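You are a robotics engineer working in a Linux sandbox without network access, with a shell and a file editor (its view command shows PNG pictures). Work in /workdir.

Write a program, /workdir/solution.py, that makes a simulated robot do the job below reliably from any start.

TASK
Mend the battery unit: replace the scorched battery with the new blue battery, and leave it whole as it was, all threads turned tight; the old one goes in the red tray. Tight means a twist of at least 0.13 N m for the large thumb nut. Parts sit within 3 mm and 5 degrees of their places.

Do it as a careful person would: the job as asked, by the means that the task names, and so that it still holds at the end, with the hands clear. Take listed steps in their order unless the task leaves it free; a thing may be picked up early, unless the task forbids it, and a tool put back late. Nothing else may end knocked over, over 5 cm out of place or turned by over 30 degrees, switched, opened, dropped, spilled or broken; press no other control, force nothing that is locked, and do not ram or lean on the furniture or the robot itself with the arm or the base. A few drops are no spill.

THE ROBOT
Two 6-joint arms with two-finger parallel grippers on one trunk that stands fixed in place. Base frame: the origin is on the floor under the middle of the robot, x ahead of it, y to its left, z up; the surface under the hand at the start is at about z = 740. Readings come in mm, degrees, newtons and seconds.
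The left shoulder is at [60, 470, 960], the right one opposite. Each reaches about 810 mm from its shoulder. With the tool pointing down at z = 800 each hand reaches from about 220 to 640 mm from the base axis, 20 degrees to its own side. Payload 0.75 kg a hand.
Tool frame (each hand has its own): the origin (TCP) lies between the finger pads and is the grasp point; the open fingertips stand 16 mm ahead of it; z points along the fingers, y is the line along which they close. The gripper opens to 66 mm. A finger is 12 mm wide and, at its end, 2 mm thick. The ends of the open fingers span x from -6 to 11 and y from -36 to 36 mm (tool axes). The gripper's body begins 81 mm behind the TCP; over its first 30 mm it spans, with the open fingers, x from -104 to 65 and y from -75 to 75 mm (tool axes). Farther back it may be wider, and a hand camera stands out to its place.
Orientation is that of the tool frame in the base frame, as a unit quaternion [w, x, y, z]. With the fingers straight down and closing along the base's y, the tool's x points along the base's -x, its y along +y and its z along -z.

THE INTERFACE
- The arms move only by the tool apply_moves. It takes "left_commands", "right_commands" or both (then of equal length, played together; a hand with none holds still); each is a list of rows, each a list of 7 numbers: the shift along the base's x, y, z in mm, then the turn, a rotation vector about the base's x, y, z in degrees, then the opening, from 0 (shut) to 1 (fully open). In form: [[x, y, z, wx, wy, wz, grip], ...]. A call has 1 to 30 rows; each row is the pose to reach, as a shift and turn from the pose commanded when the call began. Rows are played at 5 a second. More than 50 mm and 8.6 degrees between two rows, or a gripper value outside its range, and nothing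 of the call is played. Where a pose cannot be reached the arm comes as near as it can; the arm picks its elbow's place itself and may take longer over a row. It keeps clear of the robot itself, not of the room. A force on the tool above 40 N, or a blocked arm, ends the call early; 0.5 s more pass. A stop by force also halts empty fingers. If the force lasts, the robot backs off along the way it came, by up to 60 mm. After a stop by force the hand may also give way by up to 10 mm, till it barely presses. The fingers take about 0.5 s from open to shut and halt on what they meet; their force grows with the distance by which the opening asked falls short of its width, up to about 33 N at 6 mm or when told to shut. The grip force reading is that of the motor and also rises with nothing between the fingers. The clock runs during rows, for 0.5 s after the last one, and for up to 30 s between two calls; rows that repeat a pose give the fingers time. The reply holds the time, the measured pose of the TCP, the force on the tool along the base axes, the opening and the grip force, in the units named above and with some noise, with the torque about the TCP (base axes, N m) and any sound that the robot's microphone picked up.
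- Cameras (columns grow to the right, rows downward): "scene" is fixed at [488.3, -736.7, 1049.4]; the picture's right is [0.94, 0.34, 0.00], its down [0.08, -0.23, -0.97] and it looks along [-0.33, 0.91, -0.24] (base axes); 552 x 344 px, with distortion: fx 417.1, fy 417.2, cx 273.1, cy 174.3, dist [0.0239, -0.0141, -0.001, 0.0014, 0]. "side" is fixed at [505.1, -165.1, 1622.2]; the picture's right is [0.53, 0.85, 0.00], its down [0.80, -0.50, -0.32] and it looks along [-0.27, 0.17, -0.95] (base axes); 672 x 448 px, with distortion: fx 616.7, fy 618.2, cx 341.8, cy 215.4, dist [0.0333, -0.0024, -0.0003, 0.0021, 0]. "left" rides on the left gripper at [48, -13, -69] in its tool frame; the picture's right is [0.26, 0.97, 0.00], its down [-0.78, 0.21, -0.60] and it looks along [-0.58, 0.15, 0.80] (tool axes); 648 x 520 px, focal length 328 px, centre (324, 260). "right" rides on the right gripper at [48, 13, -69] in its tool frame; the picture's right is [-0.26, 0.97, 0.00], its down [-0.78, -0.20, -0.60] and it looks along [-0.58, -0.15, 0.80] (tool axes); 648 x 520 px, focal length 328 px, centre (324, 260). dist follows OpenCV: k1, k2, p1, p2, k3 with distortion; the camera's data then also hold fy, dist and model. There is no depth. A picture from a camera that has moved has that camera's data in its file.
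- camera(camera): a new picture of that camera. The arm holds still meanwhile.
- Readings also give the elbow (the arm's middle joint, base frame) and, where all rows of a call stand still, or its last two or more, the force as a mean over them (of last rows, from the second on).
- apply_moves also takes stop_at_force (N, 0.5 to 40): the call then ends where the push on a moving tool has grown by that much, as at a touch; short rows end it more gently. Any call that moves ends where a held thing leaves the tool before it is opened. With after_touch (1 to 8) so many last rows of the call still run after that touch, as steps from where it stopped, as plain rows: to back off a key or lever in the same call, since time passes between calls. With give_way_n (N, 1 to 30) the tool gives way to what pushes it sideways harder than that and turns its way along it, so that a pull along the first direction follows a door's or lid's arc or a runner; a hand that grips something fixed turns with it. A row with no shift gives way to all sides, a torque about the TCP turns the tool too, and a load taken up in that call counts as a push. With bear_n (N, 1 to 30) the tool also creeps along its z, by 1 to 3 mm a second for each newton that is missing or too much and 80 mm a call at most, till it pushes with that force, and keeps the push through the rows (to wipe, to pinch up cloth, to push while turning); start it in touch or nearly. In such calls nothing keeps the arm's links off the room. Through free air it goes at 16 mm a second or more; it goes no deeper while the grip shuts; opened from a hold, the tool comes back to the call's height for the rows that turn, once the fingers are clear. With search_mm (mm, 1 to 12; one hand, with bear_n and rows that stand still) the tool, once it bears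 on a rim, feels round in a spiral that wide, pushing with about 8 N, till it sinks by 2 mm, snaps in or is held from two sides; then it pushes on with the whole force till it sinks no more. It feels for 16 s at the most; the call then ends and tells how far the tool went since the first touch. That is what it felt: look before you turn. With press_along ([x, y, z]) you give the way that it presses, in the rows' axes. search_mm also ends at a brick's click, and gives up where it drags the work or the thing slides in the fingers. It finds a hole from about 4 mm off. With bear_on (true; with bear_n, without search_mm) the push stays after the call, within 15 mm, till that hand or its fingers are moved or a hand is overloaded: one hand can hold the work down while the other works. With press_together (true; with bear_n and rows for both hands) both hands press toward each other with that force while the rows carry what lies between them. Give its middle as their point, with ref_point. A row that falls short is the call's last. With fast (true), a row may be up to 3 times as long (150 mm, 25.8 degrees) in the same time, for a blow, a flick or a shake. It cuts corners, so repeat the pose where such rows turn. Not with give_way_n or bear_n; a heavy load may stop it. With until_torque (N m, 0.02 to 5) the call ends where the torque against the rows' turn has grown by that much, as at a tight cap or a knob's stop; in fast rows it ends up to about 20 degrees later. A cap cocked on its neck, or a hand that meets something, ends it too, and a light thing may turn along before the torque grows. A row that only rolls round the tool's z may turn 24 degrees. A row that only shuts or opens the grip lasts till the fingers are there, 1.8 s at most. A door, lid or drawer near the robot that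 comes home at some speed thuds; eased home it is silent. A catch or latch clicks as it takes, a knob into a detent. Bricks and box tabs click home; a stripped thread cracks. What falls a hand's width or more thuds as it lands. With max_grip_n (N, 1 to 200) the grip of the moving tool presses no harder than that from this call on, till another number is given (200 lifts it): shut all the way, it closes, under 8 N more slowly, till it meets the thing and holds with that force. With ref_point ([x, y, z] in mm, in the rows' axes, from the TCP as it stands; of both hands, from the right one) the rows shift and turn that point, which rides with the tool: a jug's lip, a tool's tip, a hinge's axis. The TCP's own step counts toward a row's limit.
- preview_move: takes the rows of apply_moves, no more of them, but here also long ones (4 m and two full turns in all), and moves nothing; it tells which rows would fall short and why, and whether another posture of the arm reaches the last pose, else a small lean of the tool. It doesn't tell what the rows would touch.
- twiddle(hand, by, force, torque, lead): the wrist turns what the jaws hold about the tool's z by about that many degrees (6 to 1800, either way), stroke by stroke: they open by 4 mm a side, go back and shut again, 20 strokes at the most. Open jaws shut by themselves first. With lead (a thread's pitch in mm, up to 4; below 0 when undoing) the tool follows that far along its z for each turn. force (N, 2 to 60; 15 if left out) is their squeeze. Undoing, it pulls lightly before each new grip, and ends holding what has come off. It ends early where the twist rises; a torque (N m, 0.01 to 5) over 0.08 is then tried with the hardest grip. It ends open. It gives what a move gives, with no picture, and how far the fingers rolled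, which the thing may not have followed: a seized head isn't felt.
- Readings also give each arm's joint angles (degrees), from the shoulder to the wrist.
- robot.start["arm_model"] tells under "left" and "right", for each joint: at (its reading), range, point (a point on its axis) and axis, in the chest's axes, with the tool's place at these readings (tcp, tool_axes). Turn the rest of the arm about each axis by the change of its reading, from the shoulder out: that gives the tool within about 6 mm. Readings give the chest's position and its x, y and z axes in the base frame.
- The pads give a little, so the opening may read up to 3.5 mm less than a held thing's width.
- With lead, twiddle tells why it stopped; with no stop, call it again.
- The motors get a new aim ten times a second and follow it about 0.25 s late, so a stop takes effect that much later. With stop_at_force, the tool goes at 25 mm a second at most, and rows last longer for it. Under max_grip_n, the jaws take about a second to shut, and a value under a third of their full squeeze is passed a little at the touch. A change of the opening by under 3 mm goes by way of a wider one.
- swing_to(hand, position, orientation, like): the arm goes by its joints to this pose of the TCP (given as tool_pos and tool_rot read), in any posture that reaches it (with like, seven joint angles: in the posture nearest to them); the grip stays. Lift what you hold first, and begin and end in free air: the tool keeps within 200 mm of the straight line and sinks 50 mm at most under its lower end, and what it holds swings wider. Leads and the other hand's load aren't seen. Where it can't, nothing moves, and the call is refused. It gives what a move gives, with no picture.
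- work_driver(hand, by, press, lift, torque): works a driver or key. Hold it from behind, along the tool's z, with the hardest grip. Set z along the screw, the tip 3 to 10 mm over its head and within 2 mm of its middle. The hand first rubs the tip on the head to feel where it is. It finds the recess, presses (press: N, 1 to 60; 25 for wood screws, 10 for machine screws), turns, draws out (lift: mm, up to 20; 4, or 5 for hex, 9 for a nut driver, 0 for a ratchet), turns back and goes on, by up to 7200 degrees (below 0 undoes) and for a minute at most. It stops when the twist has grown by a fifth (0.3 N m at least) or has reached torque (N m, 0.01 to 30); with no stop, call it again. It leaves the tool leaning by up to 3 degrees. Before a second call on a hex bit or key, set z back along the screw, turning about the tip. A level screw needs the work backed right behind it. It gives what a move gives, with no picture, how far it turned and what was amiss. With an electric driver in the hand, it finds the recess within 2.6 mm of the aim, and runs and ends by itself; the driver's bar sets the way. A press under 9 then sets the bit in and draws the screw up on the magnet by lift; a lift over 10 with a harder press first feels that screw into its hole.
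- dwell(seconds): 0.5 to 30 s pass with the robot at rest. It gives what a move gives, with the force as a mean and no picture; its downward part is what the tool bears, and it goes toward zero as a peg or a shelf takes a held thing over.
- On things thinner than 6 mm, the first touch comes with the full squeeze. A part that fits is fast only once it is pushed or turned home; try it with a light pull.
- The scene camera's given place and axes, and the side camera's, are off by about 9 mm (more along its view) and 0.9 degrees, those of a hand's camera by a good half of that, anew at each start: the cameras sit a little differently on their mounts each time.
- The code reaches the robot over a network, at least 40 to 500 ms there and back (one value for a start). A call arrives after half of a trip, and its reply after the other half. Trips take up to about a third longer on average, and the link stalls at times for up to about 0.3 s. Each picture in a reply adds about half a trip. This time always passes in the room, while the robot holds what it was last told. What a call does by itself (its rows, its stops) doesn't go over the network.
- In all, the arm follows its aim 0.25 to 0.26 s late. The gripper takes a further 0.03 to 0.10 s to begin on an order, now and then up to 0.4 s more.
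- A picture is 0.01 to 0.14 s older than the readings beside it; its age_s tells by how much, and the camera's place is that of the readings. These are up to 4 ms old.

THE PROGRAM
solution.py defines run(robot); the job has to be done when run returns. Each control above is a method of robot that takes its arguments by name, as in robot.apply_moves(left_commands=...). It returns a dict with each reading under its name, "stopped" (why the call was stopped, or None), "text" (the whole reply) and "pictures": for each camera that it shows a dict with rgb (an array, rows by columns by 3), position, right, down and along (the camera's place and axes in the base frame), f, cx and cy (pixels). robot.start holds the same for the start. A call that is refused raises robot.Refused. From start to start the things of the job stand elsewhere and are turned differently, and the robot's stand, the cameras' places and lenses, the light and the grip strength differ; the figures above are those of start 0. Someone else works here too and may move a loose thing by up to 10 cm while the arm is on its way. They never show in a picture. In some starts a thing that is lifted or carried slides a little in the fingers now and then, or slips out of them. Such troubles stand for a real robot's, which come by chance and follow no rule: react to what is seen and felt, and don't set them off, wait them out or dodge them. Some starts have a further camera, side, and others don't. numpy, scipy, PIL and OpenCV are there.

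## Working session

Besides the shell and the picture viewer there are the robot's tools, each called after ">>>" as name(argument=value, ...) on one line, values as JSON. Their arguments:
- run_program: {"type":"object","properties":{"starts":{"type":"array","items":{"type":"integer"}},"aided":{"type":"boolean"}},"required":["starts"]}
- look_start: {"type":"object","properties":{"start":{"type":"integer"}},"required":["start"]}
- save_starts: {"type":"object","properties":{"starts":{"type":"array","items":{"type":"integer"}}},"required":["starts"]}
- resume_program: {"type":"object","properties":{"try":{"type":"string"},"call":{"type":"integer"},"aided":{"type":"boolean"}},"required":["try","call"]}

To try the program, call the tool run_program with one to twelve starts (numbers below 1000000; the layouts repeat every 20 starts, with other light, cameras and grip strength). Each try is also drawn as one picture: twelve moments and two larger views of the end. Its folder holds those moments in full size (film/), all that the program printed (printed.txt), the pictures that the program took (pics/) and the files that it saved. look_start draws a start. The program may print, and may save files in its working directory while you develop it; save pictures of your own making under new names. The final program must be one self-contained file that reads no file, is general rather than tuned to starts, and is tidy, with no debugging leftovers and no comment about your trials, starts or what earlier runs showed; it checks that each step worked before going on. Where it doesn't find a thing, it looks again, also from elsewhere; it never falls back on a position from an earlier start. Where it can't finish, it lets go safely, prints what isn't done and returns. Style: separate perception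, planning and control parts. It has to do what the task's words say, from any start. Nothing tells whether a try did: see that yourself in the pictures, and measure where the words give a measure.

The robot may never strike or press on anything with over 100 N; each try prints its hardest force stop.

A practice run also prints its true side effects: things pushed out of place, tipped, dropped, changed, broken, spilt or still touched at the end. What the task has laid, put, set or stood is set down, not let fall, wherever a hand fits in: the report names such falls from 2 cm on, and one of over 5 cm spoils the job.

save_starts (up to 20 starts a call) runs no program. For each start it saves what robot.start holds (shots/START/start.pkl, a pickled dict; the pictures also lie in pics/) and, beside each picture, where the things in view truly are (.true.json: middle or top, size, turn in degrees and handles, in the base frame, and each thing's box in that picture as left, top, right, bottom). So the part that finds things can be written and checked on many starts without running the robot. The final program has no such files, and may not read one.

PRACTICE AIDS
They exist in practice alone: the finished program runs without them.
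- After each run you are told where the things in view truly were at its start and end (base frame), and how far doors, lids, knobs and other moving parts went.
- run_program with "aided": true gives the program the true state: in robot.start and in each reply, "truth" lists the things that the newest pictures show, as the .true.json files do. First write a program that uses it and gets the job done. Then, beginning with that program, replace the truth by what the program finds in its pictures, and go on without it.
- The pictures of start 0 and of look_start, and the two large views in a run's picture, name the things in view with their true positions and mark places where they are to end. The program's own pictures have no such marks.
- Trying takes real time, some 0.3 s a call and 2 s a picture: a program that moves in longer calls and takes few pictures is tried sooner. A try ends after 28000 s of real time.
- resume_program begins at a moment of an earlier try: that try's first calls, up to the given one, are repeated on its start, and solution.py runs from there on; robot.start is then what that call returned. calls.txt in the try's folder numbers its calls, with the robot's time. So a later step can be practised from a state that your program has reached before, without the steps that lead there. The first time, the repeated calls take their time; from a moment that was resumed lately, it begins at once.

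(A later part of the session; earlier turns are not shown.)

```bash
cd /workdir && ls -la . src tests tools && wc -l src/*.py tests/*.py tools/*.py
```

```text
.:
total 80
drwxr-xr-x 10 agent agent  4096 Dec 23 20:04 .
drwxr-xr-x 22 root  root   4096 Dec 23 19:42 ..
drwxr-xr-x  2 agent agent  4096 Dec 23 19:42 pics
drwxr-xr-x 20 agent agent  4096 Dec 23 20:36 runs
drwxr-xr-x 22 agent agent  4096 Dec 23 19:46 shots
-rw-r--r--  1 agent agent 37183 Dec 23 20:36 solution.py
drwxr-xr-x  2 agent agent  4096 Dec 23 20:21 src
drwxr-xr-x  3 agent agent  4096 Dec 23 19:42 start0
drwxr-xr-x  2 agent agent  4096 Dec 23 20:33 tests
drwxr-xr-x  3 agent agent  4096 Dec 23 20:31 tools
drwxr-xr-x  2 agent agent  4096 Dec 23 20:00 view

src:
total 56
drwxr-xr-x  2 agent agent 4096 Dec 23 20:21 .
drwxr-xr-x 10 agent agent 4096 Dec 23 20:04 ..
-rw-r--r--  1 agent agent 2566 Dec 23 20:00 a_geometry.py
-rw-r--r--  1 agent agent 1118 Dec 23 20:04 b_shapes.py
-rw-r--r--  1 agent agent 8239 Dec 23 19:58 c_view.py
-rw-r--r--  1 agent agent 3749 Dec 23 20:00 d_fit.py
-rw-r--r--  1 agent agent 2728 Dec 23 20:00 e_models.py
-rw-r--r--  1 agent agent 5586 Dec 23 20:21 f_scene.py
-rw-r--r--  1 agent agent 9652 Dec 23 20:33 k_arm.py

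tests:
total 28
drwxr-xr-x  2 agent agent 4096 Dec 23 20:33 .
drwxr-xr-x 10 agent agent 4096 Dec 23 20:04 ..
-rw-r--r--  1 agent agent 2260 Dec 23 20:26 common.py
-rw-r--r--  1 agent agent 1068 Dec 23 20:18 t1.py
-rw-r--r--  1 agent agent  695 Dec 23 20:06 t2.py
-rw-r--r--  1 agent agent 1380 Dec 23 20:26 t3.py
-rw-r--r--  1 agent agent 1057 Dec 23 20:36 t4.py

tools:
total 76
drwxr-xr-x  3 agent agent 4096 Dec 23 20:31 .
drwxr-xr-x 10 agent agent 4096 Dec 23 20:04 ..
drwxr-xr-x  2 agent agent 4096 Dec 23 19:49 __pycache__
-rw-r--r--  1 agent agent  595 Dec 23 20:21 build.py
-rw-r--r--  1 agent agent  971 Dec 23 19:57 dev.py
-rw-r--r--  1 agent agent  594 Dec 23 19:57 fingers0.py
-rw-r--r--  1 agent agent 3772 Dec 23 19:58 fingers1.py
-rw-r--r--  1 agent agent 3020 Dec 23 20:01 geo1.py
-rw-r--r--  1 agent agent 1983 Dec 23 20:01 geo2.py
-rw-r--r--  1 agent agent 1184 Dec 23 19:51 kin.py
-rw-r--r--  1 agent agent  723 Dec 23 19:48 mont.py
-rw-r--r--  1 agent agent  629 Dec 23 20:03 ortho.py
-rw-r--r--  1 agent agent 1100 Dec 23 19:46 ov.py
-rw-r--r--  1 agent agent  676 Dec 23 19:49 rec.py
-rw-r--r--  1 agent agent  777 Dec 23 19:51 sysid.py
-rw-r--r--  1 agent agent 1252 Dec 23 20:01 sysid2.py
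-rw-r--r--  1 agent agent  699 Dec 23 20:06 sysid3.py
-rw-r--r--  1 agent agent 1348 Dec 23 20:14 sysid4.py
-rw-r--r--  1 agent agent  652 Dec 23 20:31 truecmd.py
   89 src/a_geometry.py
   32 src/b_shapes.py
  178 src/c_view.py
   85 src/d_fit.py
   61 src/e_models.py
  115 src/f_scene.py
  207 src/k_arm.py
   32 tests/common.py
   18 tests/t1.py
   14 tests/t2.py
   24 tests/t3.py
   20 tests/t4.py
   17 tools/build.py
   19 tools/dev.py
   14 tools/fingers0.py
   65 tools/fingers1.py
   49 tools/geo1.py
   31 tools/geo2.py
   25 tools/kin.py
   14 tools/mont.py
   11 tools/ortho.py
   19 tools/ov.py
   18 tools/rec.py
   16 tools/sysid.py
   17 tools/sysid2.py
   12 tools/sysid3.py
   25 tools/sysid4.py
   12 tools/truecmd.py
 1239 total
```

```bash
cd /workdir && cat src/a_geometry.py src/b_shapes.py src/c_view.py
```

```text
"""Mend the battery unit: take off the thumb nut and the clamp bar, swap the scorched battery
for the new one, then put the bar back and turn the nut tight.

Lengths are in mm and angles in degrees; a pose is a 4 x 4 matrix.  The arms are soft and their
readings are some degrees off, so every grasp and every fit is aimed with the hand's own camera.
"""
import cv2
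import numpy as np
from scipy.spatial import ConvexHull
from scipy.spatial.transform import Rotation


# ======================================================================================
# Geometry
# ======================================================================================

def turn(vector):
    """Rotation matrix of a rotation vector."""
    return cv2.Rodrigues(np.radians(np.array(vector, float)))[0]


def turn_vector(matrix):
    return Rotation.from_matrix(matrix[:3, :3]).as_rotvec(degrees=True)


def pose(position=(0, 0, 0), rotation=np.eye(3)):
    result = np.eye(4)
    result[:3, :3], result[:3, 3] = rotation, position
    return result


def level_pose(x, y, z, yaw=0.0):
    return pose((x, y, z), turn((0, 0, yaw)))


def inverse(p):
    return pose(-p[:3, :3].T @ p[:3, 3], p[:3, :3].T)


def carry(p, points):
    """Points of the frame p, in the frame that p is given in."""
    return np.asarray(points, float) @ p[:3, :3].T + p[:3, 3]


def nudged(p, step):
    """The pose after a shift and a turn (six numbers) along its own axes."""
    return p @ pose(step[:3], turn(step[3:]))


def offset(start, end):
    """The step that takes start to end by nudged()."""
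    between = inverse(start) @ end
    return np.r_[between[:3, 3], turn_vector(between)]


def moved(p, step):
    """The pose after a shift and a turn about its origin along the outer axes."""
    return pose(p[:3, 3] + step[:3], turn(step[3:]) @ p[:3, :3])


def motion(start, end):
    """The step that takes start to end by moved()."""
    return np.r_[end[:3, 3] - start[:3, 3], turn_vector(end[:3, :3] @ start[:3, :3].T)]


def raised(p, height):
    return pose((0, 0, height)) @ p


def yaw_of(p):
    return np.degrees(np.arctan2(p[1, 0], p[0, 0]))


def tilt_of(p):
    """Angle between the frame's z and the vertical line."""
    return np.degrees(np.arccos(min(1.0, abs(p[2, 2]))))


def unit(vectors):
    vectors = np.asarray(vectors, float)
    return vectors / np.maximum(np.linalg.norm(vectors, axis=-1, keepdims=True), 1e-9)


def length(vector):
    return float(np.linalg.norm(vector))


def wrap(angle, period=360.0):
    return (angle + period / 2) % period - period / 2


# ======================================================================================
# What the parts and the hands measure
# ======================================================================================

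BENCH = 740.0

# The case's frame lies on the bench under the stud, y along the bar.
CASE_HALF = np.array([50.05, 76.15, 11.8])
CASE_ROUNDING = 1.6
DECK = 23.6
CASE_SCREW = np.array([44.0, 70.0, 24.5])
POCKET_Y = 34.0
POCKET_HALF = np.array([34.8, 19.3])
POCKET_FLOOR = 14.0
STUD_TOP, STUD_RADIUS = 50.0, 3.0
PIN_Y, PIN_TOP, PIN_RADIUS = 66.0, 41.0, 2.0

# The frames of the loose parts lie in their middles.
BATTERY_HALF = np.array([34.0, 18.5, 9.5])
BATTERY_ROUNDING = 6.1
LABEL_HALF = np.array([25.2, 11.1])
BAR_HALF = np.array([14.0, 74.0, 5.0])
BAR_HOLE, BAR_END_HOLE = 3.5, 2.85
NUT_RADIUS, NUT_HALF_HEIGHT, NUT_HOLE = 12.1, 6.0, 3.0
TRAY_HALF = np.array([62.5, 52.5, 13.0])

# A finger's tip in the tool frame, and how the finger widens behind it, per mm.
TIP_Z, TIP_X, TIP_THICKNESS = 16.0, (-1.97, 7.76), 2.17
FLARE_X, FLARE_INNER, FLARE_OUTER = (-0.36, 0.205), 0.1, 0.432
FULL_GAP = 66.0


# ======================================================================================
# Perception: pictures and outlines
# ======================================================================================

# Colour mixes in which a surface stands out from what lies around it.
TONES = {
    "yellow": (0.5, 0.5, -1.0),
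    "blue": (-0.7, -0.3, 1.0),
    "brown": (1.4, 0.0, -1.4),
    "red": (1.0, -0.5, -0.5),
    "dark": (-0.33, -0.34, -0.33),
    "light": (0.5, 0.5, 0.0),
}


class View:
    """One picture, white-balanced on the bench, with its lens."""

    def __init__(self, picture):
        rgb = np.ascontiguousarray(picture["rgb"], dtype=np.float32)
        self.rgb = rgb / self._white(rgb)
        self.height, self.width = rgb.shape[:2]
        self.focal = np.array([picture["f"], picture.get("fy", picture["f"])], float)
        self.centre = np.array([picture["cx"], picture["cy"]], float) - 0.5
        self.distortion = np.array(picture.get("dist", np.zeros(5)), float)
        axes = np.array([picture["right"], picture["down"], picture["along"]], float).T
        self.stated_pose = pose(picture["position"], Rotation.from_matrix(axes).as_matrix())

    @staticmethod
    def _white(rgb):
        pixels = rgb[::4, ::4].reshape(-1, 3)
        top, low = pixels.max(1), pixels.min(1)
        pale = pixels[(low > 0.6 * top) & (top > 50)]
        if len(pale) < 200:
            return np.full(3, 200.0, np.float32)
        brightness = pale.sum(1)
        return pale[brightness >= np.percentile(brightness, 50)].mean(0)

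    def project(self, points):
        """Pixels of points given in the camera's frame."""
        flat = points[..., :2] / np.maximum(points[..., 2:], 1.0)
        if self.distortion.any():
            k1, k2, p1, p2, k3 = self.distortion
            x, y = np.clip(flat[..., 0], -2, 2), np.clip(flat[..., 1], -2, 2)
            r2 = x * x + y * y
            radial = 1 + r2 * (k1 + r2 * (k2 + r2 * k3))
            flat = np.stack([x * radial + 2 * p1 * x * y + p2 * (r2 + 2 * x * x),
                             y * radial + 2 * p2 * x * y + p1 * (r2 + 2 * y * y)], -1)
        return flat * self.focal + self.centre

    def rays(self, pixels):
        """Directions in the camera's frame of the given pixels."""
        flat = (np.asarray(pixels, float).reshape(-1, 2) - self.centre) / self.focal
        if self.distortion.any():
            flat = cv2.undistortPoints(flat[:, None], np.eye(3), self.distortion)[:, 0]
        return np.c_[flat, np.ones(len(flat))]

    def contains(self, pixels, margin=0.0):
        return ((pixels[..., 0] >= margin) & (pixels[..., 0] <= self.width - 1 - margin)
                & (pixels[..., 1] >= margin) & (pixels[..., 1] <= self.height - 1 - margin))

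    def sample(self, pixels, image=None):
        """Colours at a rows x columns x 2 array of pixels."""
        return cv2.remap(self.rgb if image is None else image, pixels.astype(np.float32), None,
                         cv2.INTER_LINEAR, borderMode=cv2.BORDER_REPLICATE)


class Outline:
    """Points on the edges of a body: each with the edge's direction, the way out of the
    surface, the tone of that surface and how far the edge is trusted."""

    def __init__(self, points=(), along=(), out=(), tone=(0, 0, 0), trust=1.0):
        self.points = np.array(points, float).reshape(-1, 3)
        shape = self.points.shape
        self.along = np.broadcast_to(np.reshape(along, (-1, 3)), shape)
        self.out = np.broadcast_to(np.reshape(out, (-1, 3)), shape)
        self.tone = np.broadcast_to(TONES[tone] if isinstance(tone, str) else tone, shape)
        self.trust = np.broadcast_to(trust, shape[:1])

    def __len__(self):
        return len(self.points)

    def __getitem__(self, chosen):
        return Outline(self.points[chosen], self.along[chosen], self.out[chosen],
                       self.tone[chosen], self.trust[chosen])

    def placed(self, p, trust=1.0):
        return Outline(carry(p, self.points), self.along @ p[:3, :3].T, self.out @ p[:3, :3].T,
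                       self.tone, self.trust * trust)

    @staticmethod
    def joined(parts):
        parts = list(parts) + [Outline()]
        return Outline(*(np.concatenate([getattr(part, name) for part in parts])
                         for name in ("points", "along", "out", "tone", "trust")))


def line_outline(start, end, out, tone, trust=1.0, spacing=2.0):
    start, end = np.array(start, float), np.array(end, float)
    count = max(2, int(length(end - start) / spacing))
    share = (np.arange(count) + 0.5) / count
    return Outline(start + share[:, None] * (end - start), unit(end - start), out, tone, trust)


def ring_outline(centre, radius, tone, trust=1.0, count=16):
    """A level circle whose inside has the tone."""
    angles = np.arange(count) * 2 * np.pi / count
    out = np.c_[np.cos(angles), np.sin(angles), np.zeros(count)]
    return Outline(centre + radius * out, np.cross((0, 0, 1), out), out, tone, trust)


def rectangle_outline(centre, half, tone, trust=1.0, corner=1.0):
    """A level rectangle whose inside has the tone."""
    parts = []
    for axis in (0, 1):
        run = np.eye(3)[1 - axis] * (half[1 - axis] - corner)
        for sign in (-1, 1):
            out = np.eye(3)[axis] * sign
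            middle = centre + out * half[axis]
            parts.append(line_outline(middle - run, middle + run, out, tone, trust))
    return Outline.joined(parts)


def box_outline(eye, half, rounding, tone, trust=1.0, foot_trust=1.0):
    """The contour of a box with rounded edges around the origin, as seen from the eye."""
    core = np.array(half, float) - rounding
    parts = []
    for axis in range(3):
        a, b = (axis + 1) % 3, (axis + 2) % 3
        run = np.eye(3)[axis] * max(core[axis] - 0.7, 0.5)
        for sign_a, sign_b in ((-1, -1), (-1, 1), (1, -1), (1, 1)):
            if (eye[a] * sign_a > half[a]) == (eye[b] * sign_b > half[b]):
                continue
            middle = np.zeros(3)
            middle[a], middle[b] = sign_a * core[a], sign_b * core[b]
            out = unit(np.cross(run, eye - middle))
            out *= np.sign(out @ middle)
            weight = trust * (foot_trust if middle[2] < 0 else 1.0)
            if weight > 0:
                edge = middle + rounding * out
                parts.append(line_outline(edge - run, edge + run, out, tone, weight))
    return Outline.joined(parts)


def image_normals(view, outline):
    """Pixels of an outline given in the camera's frame, and its outward normals there."""
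    pixels = view.project(outline.points)
    run = unit(view.project(outline.points + 0.2 * outline.along) - pixels)
    normals = np.c_[run[:, 1], -run[:, 0]]
    outward = view.project(outline.points + 0.2 * outline.out) - pixels
    return pixels, normals * np.sign((normals * outward).sum(1))[:, None]


def find_edges(view, pixels, normals, tones, reach):
    """Search across each edge for the step in tone.  Returns how many pixels farther out it
    lies and how clear it is (0 to 1)."""
    steps = np.arange(-reach - 2, reach + 2.01, 0.5)
    across = pixels[:, None] + normals[:, None] * steps[:, None]
    sideways = np.c_[-normals[:, 1], normals[:, 0]][:, None]
    colours = sum(view.sample(across + shift * sideways) for shift in (-1.0, 0.0, 1.0)) / 3
    profile = cv2.GaussianBlur(np.einsum("nsc,nc->ns", colours, tones), (7, 1), 1.2)
    fall = profile[:, :-6] - profile[:, 6:]
    brightness = np.maximum(colours[:, :-6].max(2), colours[:, 6:].max(2))
    steps = steps[3:-3]
    contrast = fall / (brightness + 0.3)
    best = np.argmax(contrast * np.exp(-0.5 * (steps / (0.9 * reach + 0.5)) ** 2), 1)
    rows = np.arange(len(best))
    for _ in range(3):
        best = np.clip(best, 1, len(steps) - 2)
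        best += np.argmax(fall[rows[:, None], best[:, None] + (-1, 0, 1)], 1) - 1
    inside = (best > 0) & (best < len(steps) - 1)
    best = np.clip(best, 1, len(steps) - 2)
    before, peak, after = (fall[rows, best + k] for k in (-1, 0, 1))
    fine = np.clip(0.5 * (after - before) / np.maximum(2 * peak - before - after, 1e-6), -1, 1)
    clarity = np.clip((contrast[rows, best] - 0.035) / 0.12, 0, 1) * inside
    return steps[best] + 0.5 * fine, clarity
```

```bash
cd /workdir && cat src/d_fit.py src/e_models.py src/f_scene.py
```

```text
class Solid:
    """A convex body, given by its faces; it hides what lies behind it."""

    def __init__(self, normals, distances):
        self.normals, self.distances = unit(normals), np.array(distances, float)

    @staticmethod
    def box(half):
        return Solid(np.r_[np.eye(3), -np.eye(3)], np.r_[half, half])

    @staticmethod
    def disc(radius, half_height):
        rim = ring_outline(np.zeros(3), 1.0, "dark", count=12).out
        return Solid(np.r_[rim, [(0, 0, 1), (0, 0, -1)]], [radius] * 12 + [half_height] * 2)

    @staticmethod
    def hull(points):
        faces = ConvexHull(points).equations
        return Solid(faces[:, :3], -faces[:, 3])

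    def placed(self, p):
        normals = self.normals @ p[:3, :3].T
        return Solid(normals, self.distances + normals @ p[:3, 3])

    def hides(self, eye, points, margin=0.8):
        room = self.distances + margin - self.normals @ eye
        rate = (points - eye) @ self.normals.T
        crossing = room / np.where(np.abs(rate) < 1e-9, 1e-9, rate)
        enters = np.where(rate < 0, crossing, 0.0).max(1)
        leaves = np.where(rate >= 0, crossing, 1.0).min(1)
        return np.maximum(enters, 0.0) < np.minimum(leaves, 1.0)


def in_sight(outline, eye, solids):
    seen = np.ones(len(outline), bool)
    for solid in solids:
        seen &= ~solid.hides(eye, outline.points)
    return outline[seen]


class Fit:
    """Result of align(): the shift that makes the model fit, with its quality."""

    def __init__(self, shift, support, points, spread):
        self.shift = shift
        self.support = support    # share of the visible outline that lies on edges
        self.points = points      # number of outline points on edges
        self.spread = spread      # covariance along the pivot's axes


def align(view, camera, outline_from, pivot, leeway, reaches=(10, 6, 4, 3, 2)):
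    """Move a model until its outline lies on the picture's edges.

    outline_from(shift) gives the visible outline of the model when moved by shift.  The model
    moves and turns about the pivot, by about the leeway (six standard deviations)."""
    prior = np.diag(1.0 / np.square(leeway))
    step, to_camera = np.zeros(6), inverse(camera)
    support, points, information = 0.0, 0, prior
    for reach in reaches:
        frame = nudged(pivot, step)
        outline = outline_from(frame @ inverse(pivot)).placed(to_camera)
        outline = outline[(outline.points[:, 2] > 20) & view.contains(view.project(outline.points), 4)]
        if len(outline) < 5:
            return Fit(np.eye(4), 0.0, 0, np.linalg.inv(prior))
        pixels, normals = image_normals(view, outline)
        distance, clarity = find_edges(view, pixels, normals, outline.tone, reach)
        targets = pixels + distance[:, None] * normals
        local = carry(inverse(to_camera @ frame), outline.points)

        def misses(trial):
            seen = view.project(carry(to_camera @ nudged(pivot, trial), local))
            return ((seen - targets) * normals).sum(1)

        miss = misses(step)
        slope = np.stack([(misses(step + 0.01 * e) - miss) / 0.01 for e in np.eye(6)], 1)
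        for scale in np.geomspace(reach, max(0.6, reach / 4), 5):
            weight = 0.5 * clarity * outline.trust / (1 + (miss / scale) ** 2) ** 2
            information = slope.T @ (slope * weight[:, None]) + prior
            step = step - np.linalg.solve(information, slope.T @ (weight * miss) + prior @ step)
            miss = misses(step)
        on_edge = (np.abs(miss) < 1.2) & (clarity > 0.3)
        support, points = float(outline.trust @ on_edge / outline.trust.sum()), int(on_edge.sum())
    return Fit(nudged(pivot, step) @ inverse(pivot), support, points, np.linalg.inv(information))


# ======================================================================================
# Perception: models of the parts and of the fingers
# ======================================================================================

def finger_corner(side, gap, back, near, outer):
    """A corner of a finger's cross-section, so far back from its tip."""
    y = gap / 2 + (TIP_THICKNESS + FLARE_OUTER * back if outer else FLARE_INNER * back)
    return np.array([TIP_X[near] + FLARE_X[near] * back, side * y, TIP_Z - back])


def finger_outline(gap):
    parts = []
    for side in (-1, 1):
        corner = lambda back, near, outer: finger_corner(side, gap, back, near, outer)
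        parts += [line_outline(corner(2, 1, 1), corner(32, 1, 1), (1, 0.2 * side, 0), "dark"),
                  line_outline(corner(2, 0, 0), corner(50, 0, 0), (-1, -side, 0), "dark"),
                  line_outline(corner(0, 0, 0) + (1, 0, 0), corner(0, 1, 0) - (1, 0, 0),
                               (0, -side, 0.3), "dark", spacing=1.0)]
    return Outline.joined(parts)


def finger_solids(gap):
    solids = []
    for side in (-1, 1):
        blade = [finger_corner(side, gap, back, near, outer)
                 for back in (0, 60) for near in (0, 1) for outer in (0, 1)]
        knuckle = [(x, side * (gap / 2 + y), z) for y in (3, 24)
                   for x, z in ((15, -22), (28, -42), (33, -62), (-20, -22), (-25, -62))]
        solids += [Solid.hull(blade), Solid.hull(knuckle)]
    return solids


def case_outline(eye):
    middle = np.array([0, 0, DECK - CASE_HALF[2]])
    parts = [box_outline(eye - middle, CASE_HALF, CASE_ROUNDING, "dark", foot_trust=0.0).placed(pose(middle))]
    for side in (-1, 1):
        parts.append(rectangle_outline(np.array([0, side * POCKET_Y, DECK]), POCKET_HALF, "dark", 0.3))
    return Outline.joined(parts)


def battery_outline(eye, tone):
    parts = [box_outline(eye, BATTERY_HALF, BATTERY_ROUNDING, tone, foot_trust=0.3)]
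    if eye[2] > BATTERY_HALF[2]:
        parts.append(rectangle_outline(np.array([0, 0, BATTERY_HALF[2]]), LABEL_HALF, "light"))
    return Outline.joined(parts)


def bar_outline(eye):
    parts = [box_outline(eye, BAR_HALF, 0.0, "yellow", foot_trust=0.7)]
    top = BAR_HALF[2] * np.sign(eye[2])
    for y, radius in ((-PIN_Y, BAR_END_HOLE), (0, BAR_HOLE), (PIN_Y, BAR_END_HOLE)):
        parts.append(ring_outline(np.array([0, y, top]), radius, -np.array(TONES["yellow"]), count=10))
    return Outline.joined(parts)


def nut_outline(eye):
    top = np.array([0, 0, NUT_HALF_HEIGHT * np.sign(eye[2])])
    rim = ring_outline(top, NUT_RADIUS, -np.array(TONES["yellow"]), count=36)
    return Outline.joined([rim, ring_outline(top, NUT_HOLE, "dark", count=12)])


# ======================================================================================
# Perception: where the parts are
# ======================================================================================

class Part:
    """A thing of the job.  While a hand holds it, its pose follows that hand."""

    def __init__(self, name, outline, solid, half, tone=None):
        self.name, self.outline, self.solid, self.half, self.tone = name, outline, solid, np.array(half), tone
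        self.rest = None
        self.holder, self.in_hand = None, None
        self.mounted = False

    @property
    def pose(self):
        return self.rest if self.holder is None else self.holder.tool @ self.in_hand

    def put(self, p, mounted=False):
        self.rest, self.mounted, self.holder = p, mounted, None

    def attach(self, arm):
        self.in_hand, self.holder, self.mounted = inverse(arm.tool) @ self.pose, arm, False


def battery_part(name, tone):
    core = BATTERY_HALF - BATTERY_ROUNDING
    ball = unit([(x, y, z) for x in (-1, 0, 1) for y in (-1, 0, 1) for z in (-1, 0, 1) if x or y or z])
    solid = Solid(ball, np.abs(ball) @ core + BATTERY_ROUNDING)
    return Part(name, lambda eye: battery_outline(eye, tone), solid, BATTERY_HALF, tone)


class Sight:
    """A picture with the camera's pose, and the fingers that stand in it."""

    def __init__(self, view, camera, arm=None):
        self.view, self.camera, self.arm = view, camera, arm
        self.fingers = [s.placed(inverse(arm.mount)) for s in finger_solids(arm.gap)] if arm else []

    @property
    def eye(self):
        return self.camera[:3, 3]

    def pixels(self, points):
        return self.view.project(carry(inverse(self.camera), points))


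class Scene:
    """The parts, and the fitting of their outlines to pictures."""

    def __init__(self):
        body = Solid.box(CASE_HALF).placed(pose((0, 0, DECK - CASE_HALF[2])))
        self.case = Part("case", case_outline, body, CASE_HALF)
        self.good = battery_part("good battery", "blue")
        self.old = battery_part("scorched battery", "brown")
        self.new = battery_part("new battery", "blue")
        self.bar = Part("clamp bar", bar_outline, Solid.box(BAR_HALF), BAR_HALF, "yellow")
        nut_half = (NUT_RADIUS, NUT_RADIUS, NUT_HALF_HEIGHT)
        self.nut = Part("thumb nut", nut_outline, Solid.disc(NUT_RADIUS, NUT_HALF_HEIGHT), nut_half)
        self.parts = [self.case, self.good, self.old, self.new, self.bar, self.nut]

    def seat(self, part):
        """Where the part belongs.  The case's y points from the scorched battery to the good one."""
        middle = POCKET_FLOOR + BATTERY_HALF[2]
        bar = middle + BATTERY_HALF[2] + BAR_HALF[2]
        places = {self.good: (0, POCKET_Y, middle), self.old: (0, -POCKET_Y, middle),
                  self.new: (0, -POCKET_Y, middle), self.bar: (0, 0, bar),
                  self.nut: (0, 0, bar + BAR_HALF[2] + NUT_HALF_HEIGHT)}
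        return self.case.pose @ pose(places[part])

    def assemble(self, case_pose):
        self.case.put(case_pose, mounted=True)
        for part in (self.good, self.old, self.bar, self.nut):
            part.put(self.seat(part), mounted=True)

    def outline(self, sight, shown, moving, shift=np.eye(4)):
        """What the camera sees of the shown parts when the moving ones are shifted."""
        poses = {part: shift @ part.pose if part in moving else part.pose
                 for part in self.parts if part.pose is not None}
        fingers = [solid.placed(sight.camera) for solid in sight.fingers]
        solids = {part: part.solid.placed(p) for part, p in poses.items()}
        return Outline.joined(
            in_sight(part.outline(carry(inverse(poses[part]), sight.eye)).placed(poses[part]), sight.eye,
                     fingers + [solid for other, solid in solids.items() if other is not part])
            for part in shown)

    def fit(self, sight, shown, moving, pivot, leeway, reaches):
        return align(sight.view, sight.camera, lambda shift: self.outline(sight, shown, moving, shift),
                     pivot, np.array(leeway, float), reaches)

    def fix_camera(self, sight, leeway=(5, 5, 5, 2, 2, 2), reaches=(12, 8, 6, 4, 3, 2)):
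        """Correct the camera's pose by the unit in its picture."""
        unit_parts = [part for part in self.parts if part.mounted]
        standing = [part for part in self.parts if part.holder is not sight.arm or sight.arm is None]
        fit = self.fit(sight, unit_parts, standing, self.case.pose @ pose((0, 0, 35)), leeway, reaches)
        if fit.support > 0.6 and fit.points > 60:
            sight.camera = inverse(fit.shift) @ sight.camera
        return fit


def calibrate_mount(view, mount, gap):
    """The camera's place on the hand, from the outline of the open fingers."""
    outline = finger_outline(gap)
    seen = outline.placed(inverse(mount))
    normals = image_normals(view, seen)[1]
    across, deep = np.arange(-10, 10.1, 1.0), np.arange(-18, 18.1, 1.5)
    shifts = np.stack(np.meshgrid(across, across, deep), -1).reshape(-1, 3)
    pixels = view.project(seen.points - shifts[:, None])
    image = cv2.GaussianBlur(np.log(view.rgb.max(2) + 0.1), (0, 0), 1.5)
    contrast = view.sample(pixels + 3 * normals, image) - view.sample(pixels - 3 * normals, image)
    best = shifts[(np.clip(contrast, 0, 0.8) * view.contains(pixels)).mean(1).argmax()]
    mount = mount @ pose(best)
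    fit = align(view, mount, outline.placed, mount, np.array([4, 4, 6, 0.35, 0.35, 0.35]), (6, 4, 3, 2))
    return inverse(fit.shift) @ mount, fit
```

```bash
cd /workdir && cat src/k_arm.py tests/common.py tests/t4.py tools/build.py tools/dev.py
```

```text
# ======================================================================================
# Control: the arms
# ======================================================================================

class Kinematics:
    """The six moving joints of one arm."""

    def __init__(self, start, side):
        model = start["arm_model"][side]
        chest = pose(start["chest position"], np.array(start["chest axes"], float).T)
        self.moving = [i for i, (low, high) in enumerate(model["range"]) if high > low]
        self.home = np.array(model["at"], float)[self.moving]
        self.limits = np.array(model["range"], float)[self.moving]
        self.points = carry(chest, np.array(model["point"])[self.moving])
        self.axes = unit(np.array(model["axis"])[self.moving] @ chest[:3, :3].T)
        self.tool = chest @ pose(model["tcp"], Rotation.from_matrix(np.array(model["tool_axes"]).T).as_matrix())
        self.shoulder = self.points[1]
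        self.span = length(self.points[2] - self.points[1]) + length(self.points[4] - self.points[2])
        self.hand_length = length(self.tool[:3, 3] - self.points[4])

    def forward(self, joints):
        """The tool's pose, and its motion per degree of each joint."""
        link, axes, points = np.eye(4), [], []
        for axis, point, angle in zip(self.axes, self.points, joints - self.home):
            axes.append(link[:3, :3] @ axis)
            points.append(carry(link, point))
            rotation = turn(axis * angle)
            link = link @ pose(point - rotation @ point, rotation)
        tool = link @ self.tool
        axes = np.array(axes)
        return tool, np.r_[np.radians(np.cross(axes, tool[:3, 3] - points)).T, axes.T]

    def solve(self, tool, joints):
        """Joint angles near the given ones for the tool's pose, or as near it as they get."""
        scale = np.array([1, 1, 1, 3, 3, 3.0])
        for _ in range(40):
            reached, jacobian = self.forward(joints)
            a = jacobian * scale[:, None]
            step = np.linalg.solve(a.T @ a + 0.02 * np.eye(6), a.T @ (motion(reached, tool) * scale))
            joints = joints + step * min(1.0, 15 / max(np.abs(step).max(), 1e-9))
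            joints[2] = max(joints[2], 8.0)
            if np.abs(step).max() < 0.005:
                break
        return joints

    def spare_reach(self, tool):
        """How much farther the arm could stretch when the tool has this pose."""
        return self.span - length(tool[:3, 3] - self.hand_length * tool[:3, 2] - self.shoulder)


class Rig:
    """The link to the robot; keeps the newest readings."""

    def __init__(self, robot):
        self.robot, self.readings = robot, robot.start

    def call(self, control, **arguments):
        reply = getattr(self.robot, control)(**arguments)
        if "left_tool_pos" in reply:
            self.readings = reply
        return reply


class Arm:
    """One arm.  Each joint sags and trails its aim by its friction, so the aim is led by that much."""

    TRAIL = np.array([0.11, 0.88, 0.22, 0.09, 0.09, 0.05])
    SAG = np.array([0.0, -1.5, -0.45, 0.0, 0.0, 0.0])
    SCATTER = np.array([0.08, 0.12, 0.14, 0.08, 0.1, 0.1])
    MOUNTS = {"left": pose((47.7, -12.5, -67.9), turn((-31.2, -23.95, 72.45))),
              "right": pose((47.7, 12.5, -70.3), turn((-25.75, -33.35, 100.82)))}

    def __init__(self, rig, side):
        self.rig, self.side = rig, side
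        self.kinematics = Kinematics(rig.robot.start, side)
        self.mount = self.MOUNTS[side]    # the camera in the tool frame
        self.error = np.zeros(6)          # true pose minus reading, as last seen
        self.sag = self.SAG.copy()
        self.lead = -np.sign(self.SAG) * self.TRAIL
        self.aim = self.joints + self.sag + self.lead
        self.grip = 1.0

    def reading(self, name):
        return self.rig.readings[f"{self.side}_{name}"]

    @property
    def joints(self):
        return np.array(self.reading("joint angles"), float)[self.kinematics.moving]

    @property
    def gap(self):
        return float(self.reading("finger_gap"))

    @property
    def read_pose(self):
        return pose(self.reading("tool_pos"), self.kinematics.forward(self.joints)[0][:3, :3])

    @property
    def tool(self):
        return moved(self.read_pose, self.error)

    @property
    def roll_sense(self):
        """+1 where the last joint turns the tool anticlockwise, seen from above."""
        return np.sign(self.kinematics.forward(self.joints)[1][5, 5])

    @property
    def roll_angle(self):
        return self.roll_sense * self.joints[5]

    def _play(self, aims, **options):
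        """Send joint aims as rows; returns why a call was stopped, or None."""
        slack, stopped = self.aim - self.joints - self.lead, None
        for first in range(0, len(aims), 30):
            origin, part = self.kinematics.forward(self.aim)[0], aims[first:first + 30]
            rows = [[*motion(origin, self.kinematics.forward(aim)[0]).tolist(), self.grip] for aim in part]
            stopped = self.rig.call("apply_moves", **{f"{self.side}_commands": rows}, **options)["stopped"]
            self.aim = self.joints if stopped else part[-1]
            if stopped:
                break
        self.lead = np.clip(self.aim - self.joints - slack, -self.TRAIL, self.TRAIL)
        return stopped

    def _led(self, path):
        """Aims that make the joints follow the path, and each joint's lead at its end."""
        aims, lead, before = [], self.lead, self.joints
        for joints in path:
            change = joints - before
            going = np.abs(change) > 0.06
            lead = np.where(going, np.sign(change) * self.TRAIL, lead)
            before = np.where(going, joints, before)
            aims.append(before + self.sag + lead)
        return aims, lead

    def _path(self, target, stride):
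        """Joint angles along the straight line to the target, slowing down at the end."""
        k, start = self.kinematics, self.joints
        first = k.forward(start)[0]
        last = moved(first, motion(self.tool, target))
        end = k.solve(last, start)
        end[5] = wrap(end[5])
        count = int(max(length(last[:3, 3] - first[:3, 3]) / stride, np.abs(end - start)[3:].max() / 6)) + 1
        path = []
        for share in np.r_[np.arange(1, count), count - np.array([0.5, 0.15, 0])] / count:
            between = start + share * (end - start)
            place = first[:3, 3] + share * (last[:3, 3] - first[:3, 3])
            path.append(k.solve(pose(place, k.forward(between)[0][:3, :3]), between))
        return path

    def travel(self, target, stride=25.0, wait=3, touching=False, **options):
        """Move in a straight line; returns why the move was stopped, or None."""
        start = self.joints
        aims, lead = self._led(self._path(target, stride))
        stopped = self._play(aims + aims[-1:] * wait, **options)
        self.lead = np.where(np.abs(self.joints - start) > 0.4, lead, self.lead)
        if wait >= 3 and not touching and not stopped:
            self.sag += 0.35 * np.clip(self.aim - self.joints - self.lead - self.sag, -1, 1)
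        return stopped

    def _trim(self, miss, tolerance):
        """The change of those joints that are worth moving for this miss."""
        jacobian = self.kinematics.forward(self.joints)[1] / tolerance[:, None]
        miss, best, change = miss / tolerance, np.inf, np.zeros(6)
        for bits in range(1, 64):
            choice = np.flatnonzero([bits >> j & 1 for j in range(6)])
            columns = jacobian[:, choice]
            step = np.linalg.solve(columns.T @ columns + 0.5 * np.eye(len(choice)), columns.T @ miss)
            cost = (np.sum((miss - columns @ step) ** 2) + 0.5 * step @ step
                    + np.sum((columns * self.SCATTER[choice]) ** 2))
            if cost < best:
                best, change = cost, np.zeros(6)
                change[choice] = step
        return change

    def settle(self, target, tolerance, tries=8):
        """Close in on the target in steps that fall a little short."""
        tolerance = np.array(tolerance, float)
        for _ in range(tries):
            miss = motion(self.tool, target)
            if np.abs(miss / tolerance).max() < 1:
                return True
            start, change = self.joints, self._trim(miss, tolerance)
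            way = np.sign(change)
            pulling = way * np.maximum(self.lead * way, 0.8 * self.TRAIL) + 0.7 * change
            resting = np.clip(self.lead, -0.7 * self.TRAIL, 0.7 * self.TRAIL)
            self._play([self.aim - self.lead + np.where(way != 0, pulling, resting)] * 5)
            self.lead = np.where((self.joints - start) * way > 0.15, way * self.TRAIL, self.lead)
        return np.abs(motion(self.tool, target) / tolerance).max() < 1

    def set_grip(self, opening, **options):
        self.grip = float(np.clip(opening, 0.0, 1.0))
        return self._play([self.aim], **options)

    def roll(self, angle, stride=22.0, wait=1, **options):
        """Turn the last joint alone, anticlockwise seen from above."""
        count = int(abs(angle) / stride) + 1
        step = np.eye(6)[5] * self.roll_sense * angle / count
        return self._play([self.aim + step * min(n + 1, count) for n in range(count + wait)], **options)

    def push(self, shift, rows=3, **options):
        """Shift the aim, whether or not the tool can follow."""
        k = self.kinematics
        origin = k.forward(self.aim)[0]
        aims = [k.solve(pose(np.array(shift) * (n + 1) / rows) @ origin, self.aim) for n in range(rows)]
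        return self._play(aims + aims[-1:] * 2, **options)
DOWN=np.diag([-1.,1,-1])
def hand_pose(p,yaw=0): return pose(p,turn((0,0,yaw))@DOWN)
class Dev:
    def __init__(s,robot):
        s.robot=robot; s.rig=Rig(robot); s.A={h:Arm(s.rig,h) for h in ('left','right')}; s.scene=Scene()
    def truth(s,name,r=None):
        for n,k,r in s.robot.log[::-1]:
            t=[t for t in r.get('truth') or [] if t['name']==name and 'centre' in t]
            if t: return t
    def shot(s,a): return View(s.rig.call('camera',camera=a.side)['pictures'][a.side])
    def look(s,a,cal=False,**k):
        v=s.shot(a)
        if cal:
            a.mount,f=calibrate_mount(v,a.mount,a.gap); print('mount',offset(a.MOUNTS[a.side],a.mount),f.support,f.points)
        sight=Sight(v,a.tool@a.mount,a); f=s.scene.fix_camera(sight,**k)
        e=motion(a.read_pose,sight.camera@inverse(a.mount))
        if not cal:
            keep=np.array([0,0,1,1,1,0]); true=moved(a.read_pose,e); e=e*keep+a.error*(1-keep)
            S=moved(a.read_pose,e)@inverse(true); sight.camera=S@sight.camera
            c=S@s.scene.case.pose; S=level_pose(c[0,3],c[1,3],BENCH,yaw_of(c))@inverse(s.scene.case.pose)
            for p in s.scene.parts:
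                if p.mounted: p.rest=S@p.rest
        a.error=e; c=s.scene.case.pose; print('look',round(f.support,2),f.points,'err',a.error,'tool-case',a.tool[:3,3]-c[:3,3],'case',c[:2,3],round(yaw_of(c),1))
        return sight
    def go(s,a,t,stride=10,tol=(.6,.6,1.5,.7,.7,.5)):
        a.travel(t,stride); ok=a.settle(t,tol); print('go',ok,motion(t,a.tool))
    def say(s,r):
        print('   >>',r['stopped'],[l for l in r['text'].split('\n') if not l.startswith(('left_joint','right_joint','chest','left_elbow','right_elbow','left_tool_rot','right_tool_rot','left joints','right joints','right_' if s.a.side=='left' else 'left_'))])
    def st(s,tag=''):
        a=s.a; print('   ',tag,'pos',a.tool[:3,3],'roll %.1f'%a.roll_angle,'lag %.2f'%(a.aim-a.joints)[5],'F',a.reading('wrist_force'),'T',a.reading('ft_torque'),'gap',a.gap,a.reading('gripper_force'),s.rig.readings['stopped'] or '',[l for l in s.rig.readings['text'].split('\n') if 'sound' in l or 'heard' in l] or '')
    def tr(s,*names):
        print('    truth',[(t['centre'],t['yaw'],t['tilt']) for n in names for t in s.truth(n)])
def run(robot):
    d=Dev(robot); sc=d.scene
    c=d.truth('battery unit case')[0]['centre']; sc.assemble(level_pose(c[0],c[1],BENCH))
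    n=sc.nut.pose[:3,3]
    h=max(d.A,key=lambda h:d.A[h].kinematics.spare_reach(pose(n,DOWN))); a=d.a=d.A[h]; o=d.A['left' if h=='right' else 'right']
    o.travel(hand_pose((330,330*(1 if h=='right' else -1),1000)))
    a.travel(hand_pose(n+(-20,0,110))); d.look(a,True,leeway=(10,10,10,4,4,4),reaches=(24,16,12,8,6,4,3,2))
    a.grip=44/66; a.travel(hand_pose(n+(0,0,25))); d.look(a); n=sc.nut.pose[:3,3]
    def where():
        d.shot(a); d.tr('large thumb nut','battery unit case')
    d.go(a,hand_pose(n+(0,0,14.5)),4,(.8,.8,1.2,1,1,1)); d.st('down')
    a.set_grip(0,max_grip_n=200); d.st('shut')
    if c[0]==415: a.push((0,0,-8)); d.st('push')
    for k in range(22):
        a.roll(-10,wait=3); d.st(str(d.rig.readings.get(h+'_mean force')))
        if k%4==3: where()
    where()
    a.push((0,0,16)); d.st('pull'); where()
    a.push((0,0,8)); d.st('pull'); where()
    a.push((0,0,8)); d.st('pull'); where()
"""build.py [test file]: solution.py = src + recorder (+ test);  build.py final: src alone"""
import sys,glob
s=''.join(open(f).read() for f in sorted(glob.glob('/workdir/src/*.py')))
if sys.argv[1:]!=['final']:
    if sys.argv[1:]: s+='\n\n'+open('/workdir/tests/common.py').read()+'\n\n'+open(sys.argv[1]).read()
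    s+='''

_run=run
def run(robot):
    import sys; sys.path.insert(0,'/workdir/tools')
    from rec import Rec
    np.set_printoptions(precision=2,suppress=True,linewidth=200)
    r=Rec(robot)
    try: _run(r)
    finally: r.save()
'''
open('/workdir/solution.py','w').write(s)
import sys,glob,json,pickle,os
sys.path.insert(0,'/workdir/tools')
import numpy as np, cv2
np.set_printoptions(precision=2,suppress=True,linewidth=220)
from mont import mont
def load_src(g):
    for f in sorted(glob.glob('/workdir/src/*.py')): exec(compile(open(f).read(),f,'exec'),g)
def load_run(run):
    """list of (call number, camera name, picture dict, latest readings, truth)"""
    L=pickle.load(open(run+'/log.pkl','rb'))
    F=[f for f in sorted(glob.glob(run+'/pics/*.png'),key=lambda f:int(os.path.basename(f).split('_')[0])) if not os.path.basename(f).startswith('000_')]
    out=[];last=L[0][2];k=0
    for i,(n,kw,r) in enumerate(L):
        if 'left_tool_pos' in r: last=r
        if i and r.get('pictures'):
            for c,p in r['pictures'].items():
                p=dict(p); assert F[k].endswith(c+'.png'),(F[k],c); p['rgb']=cv2.imread(F[k])[...,::-1]; p['file']=F[k]; k+=1
                out.append((i,c,p,last,r.get('truth')))
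    return L,out
```

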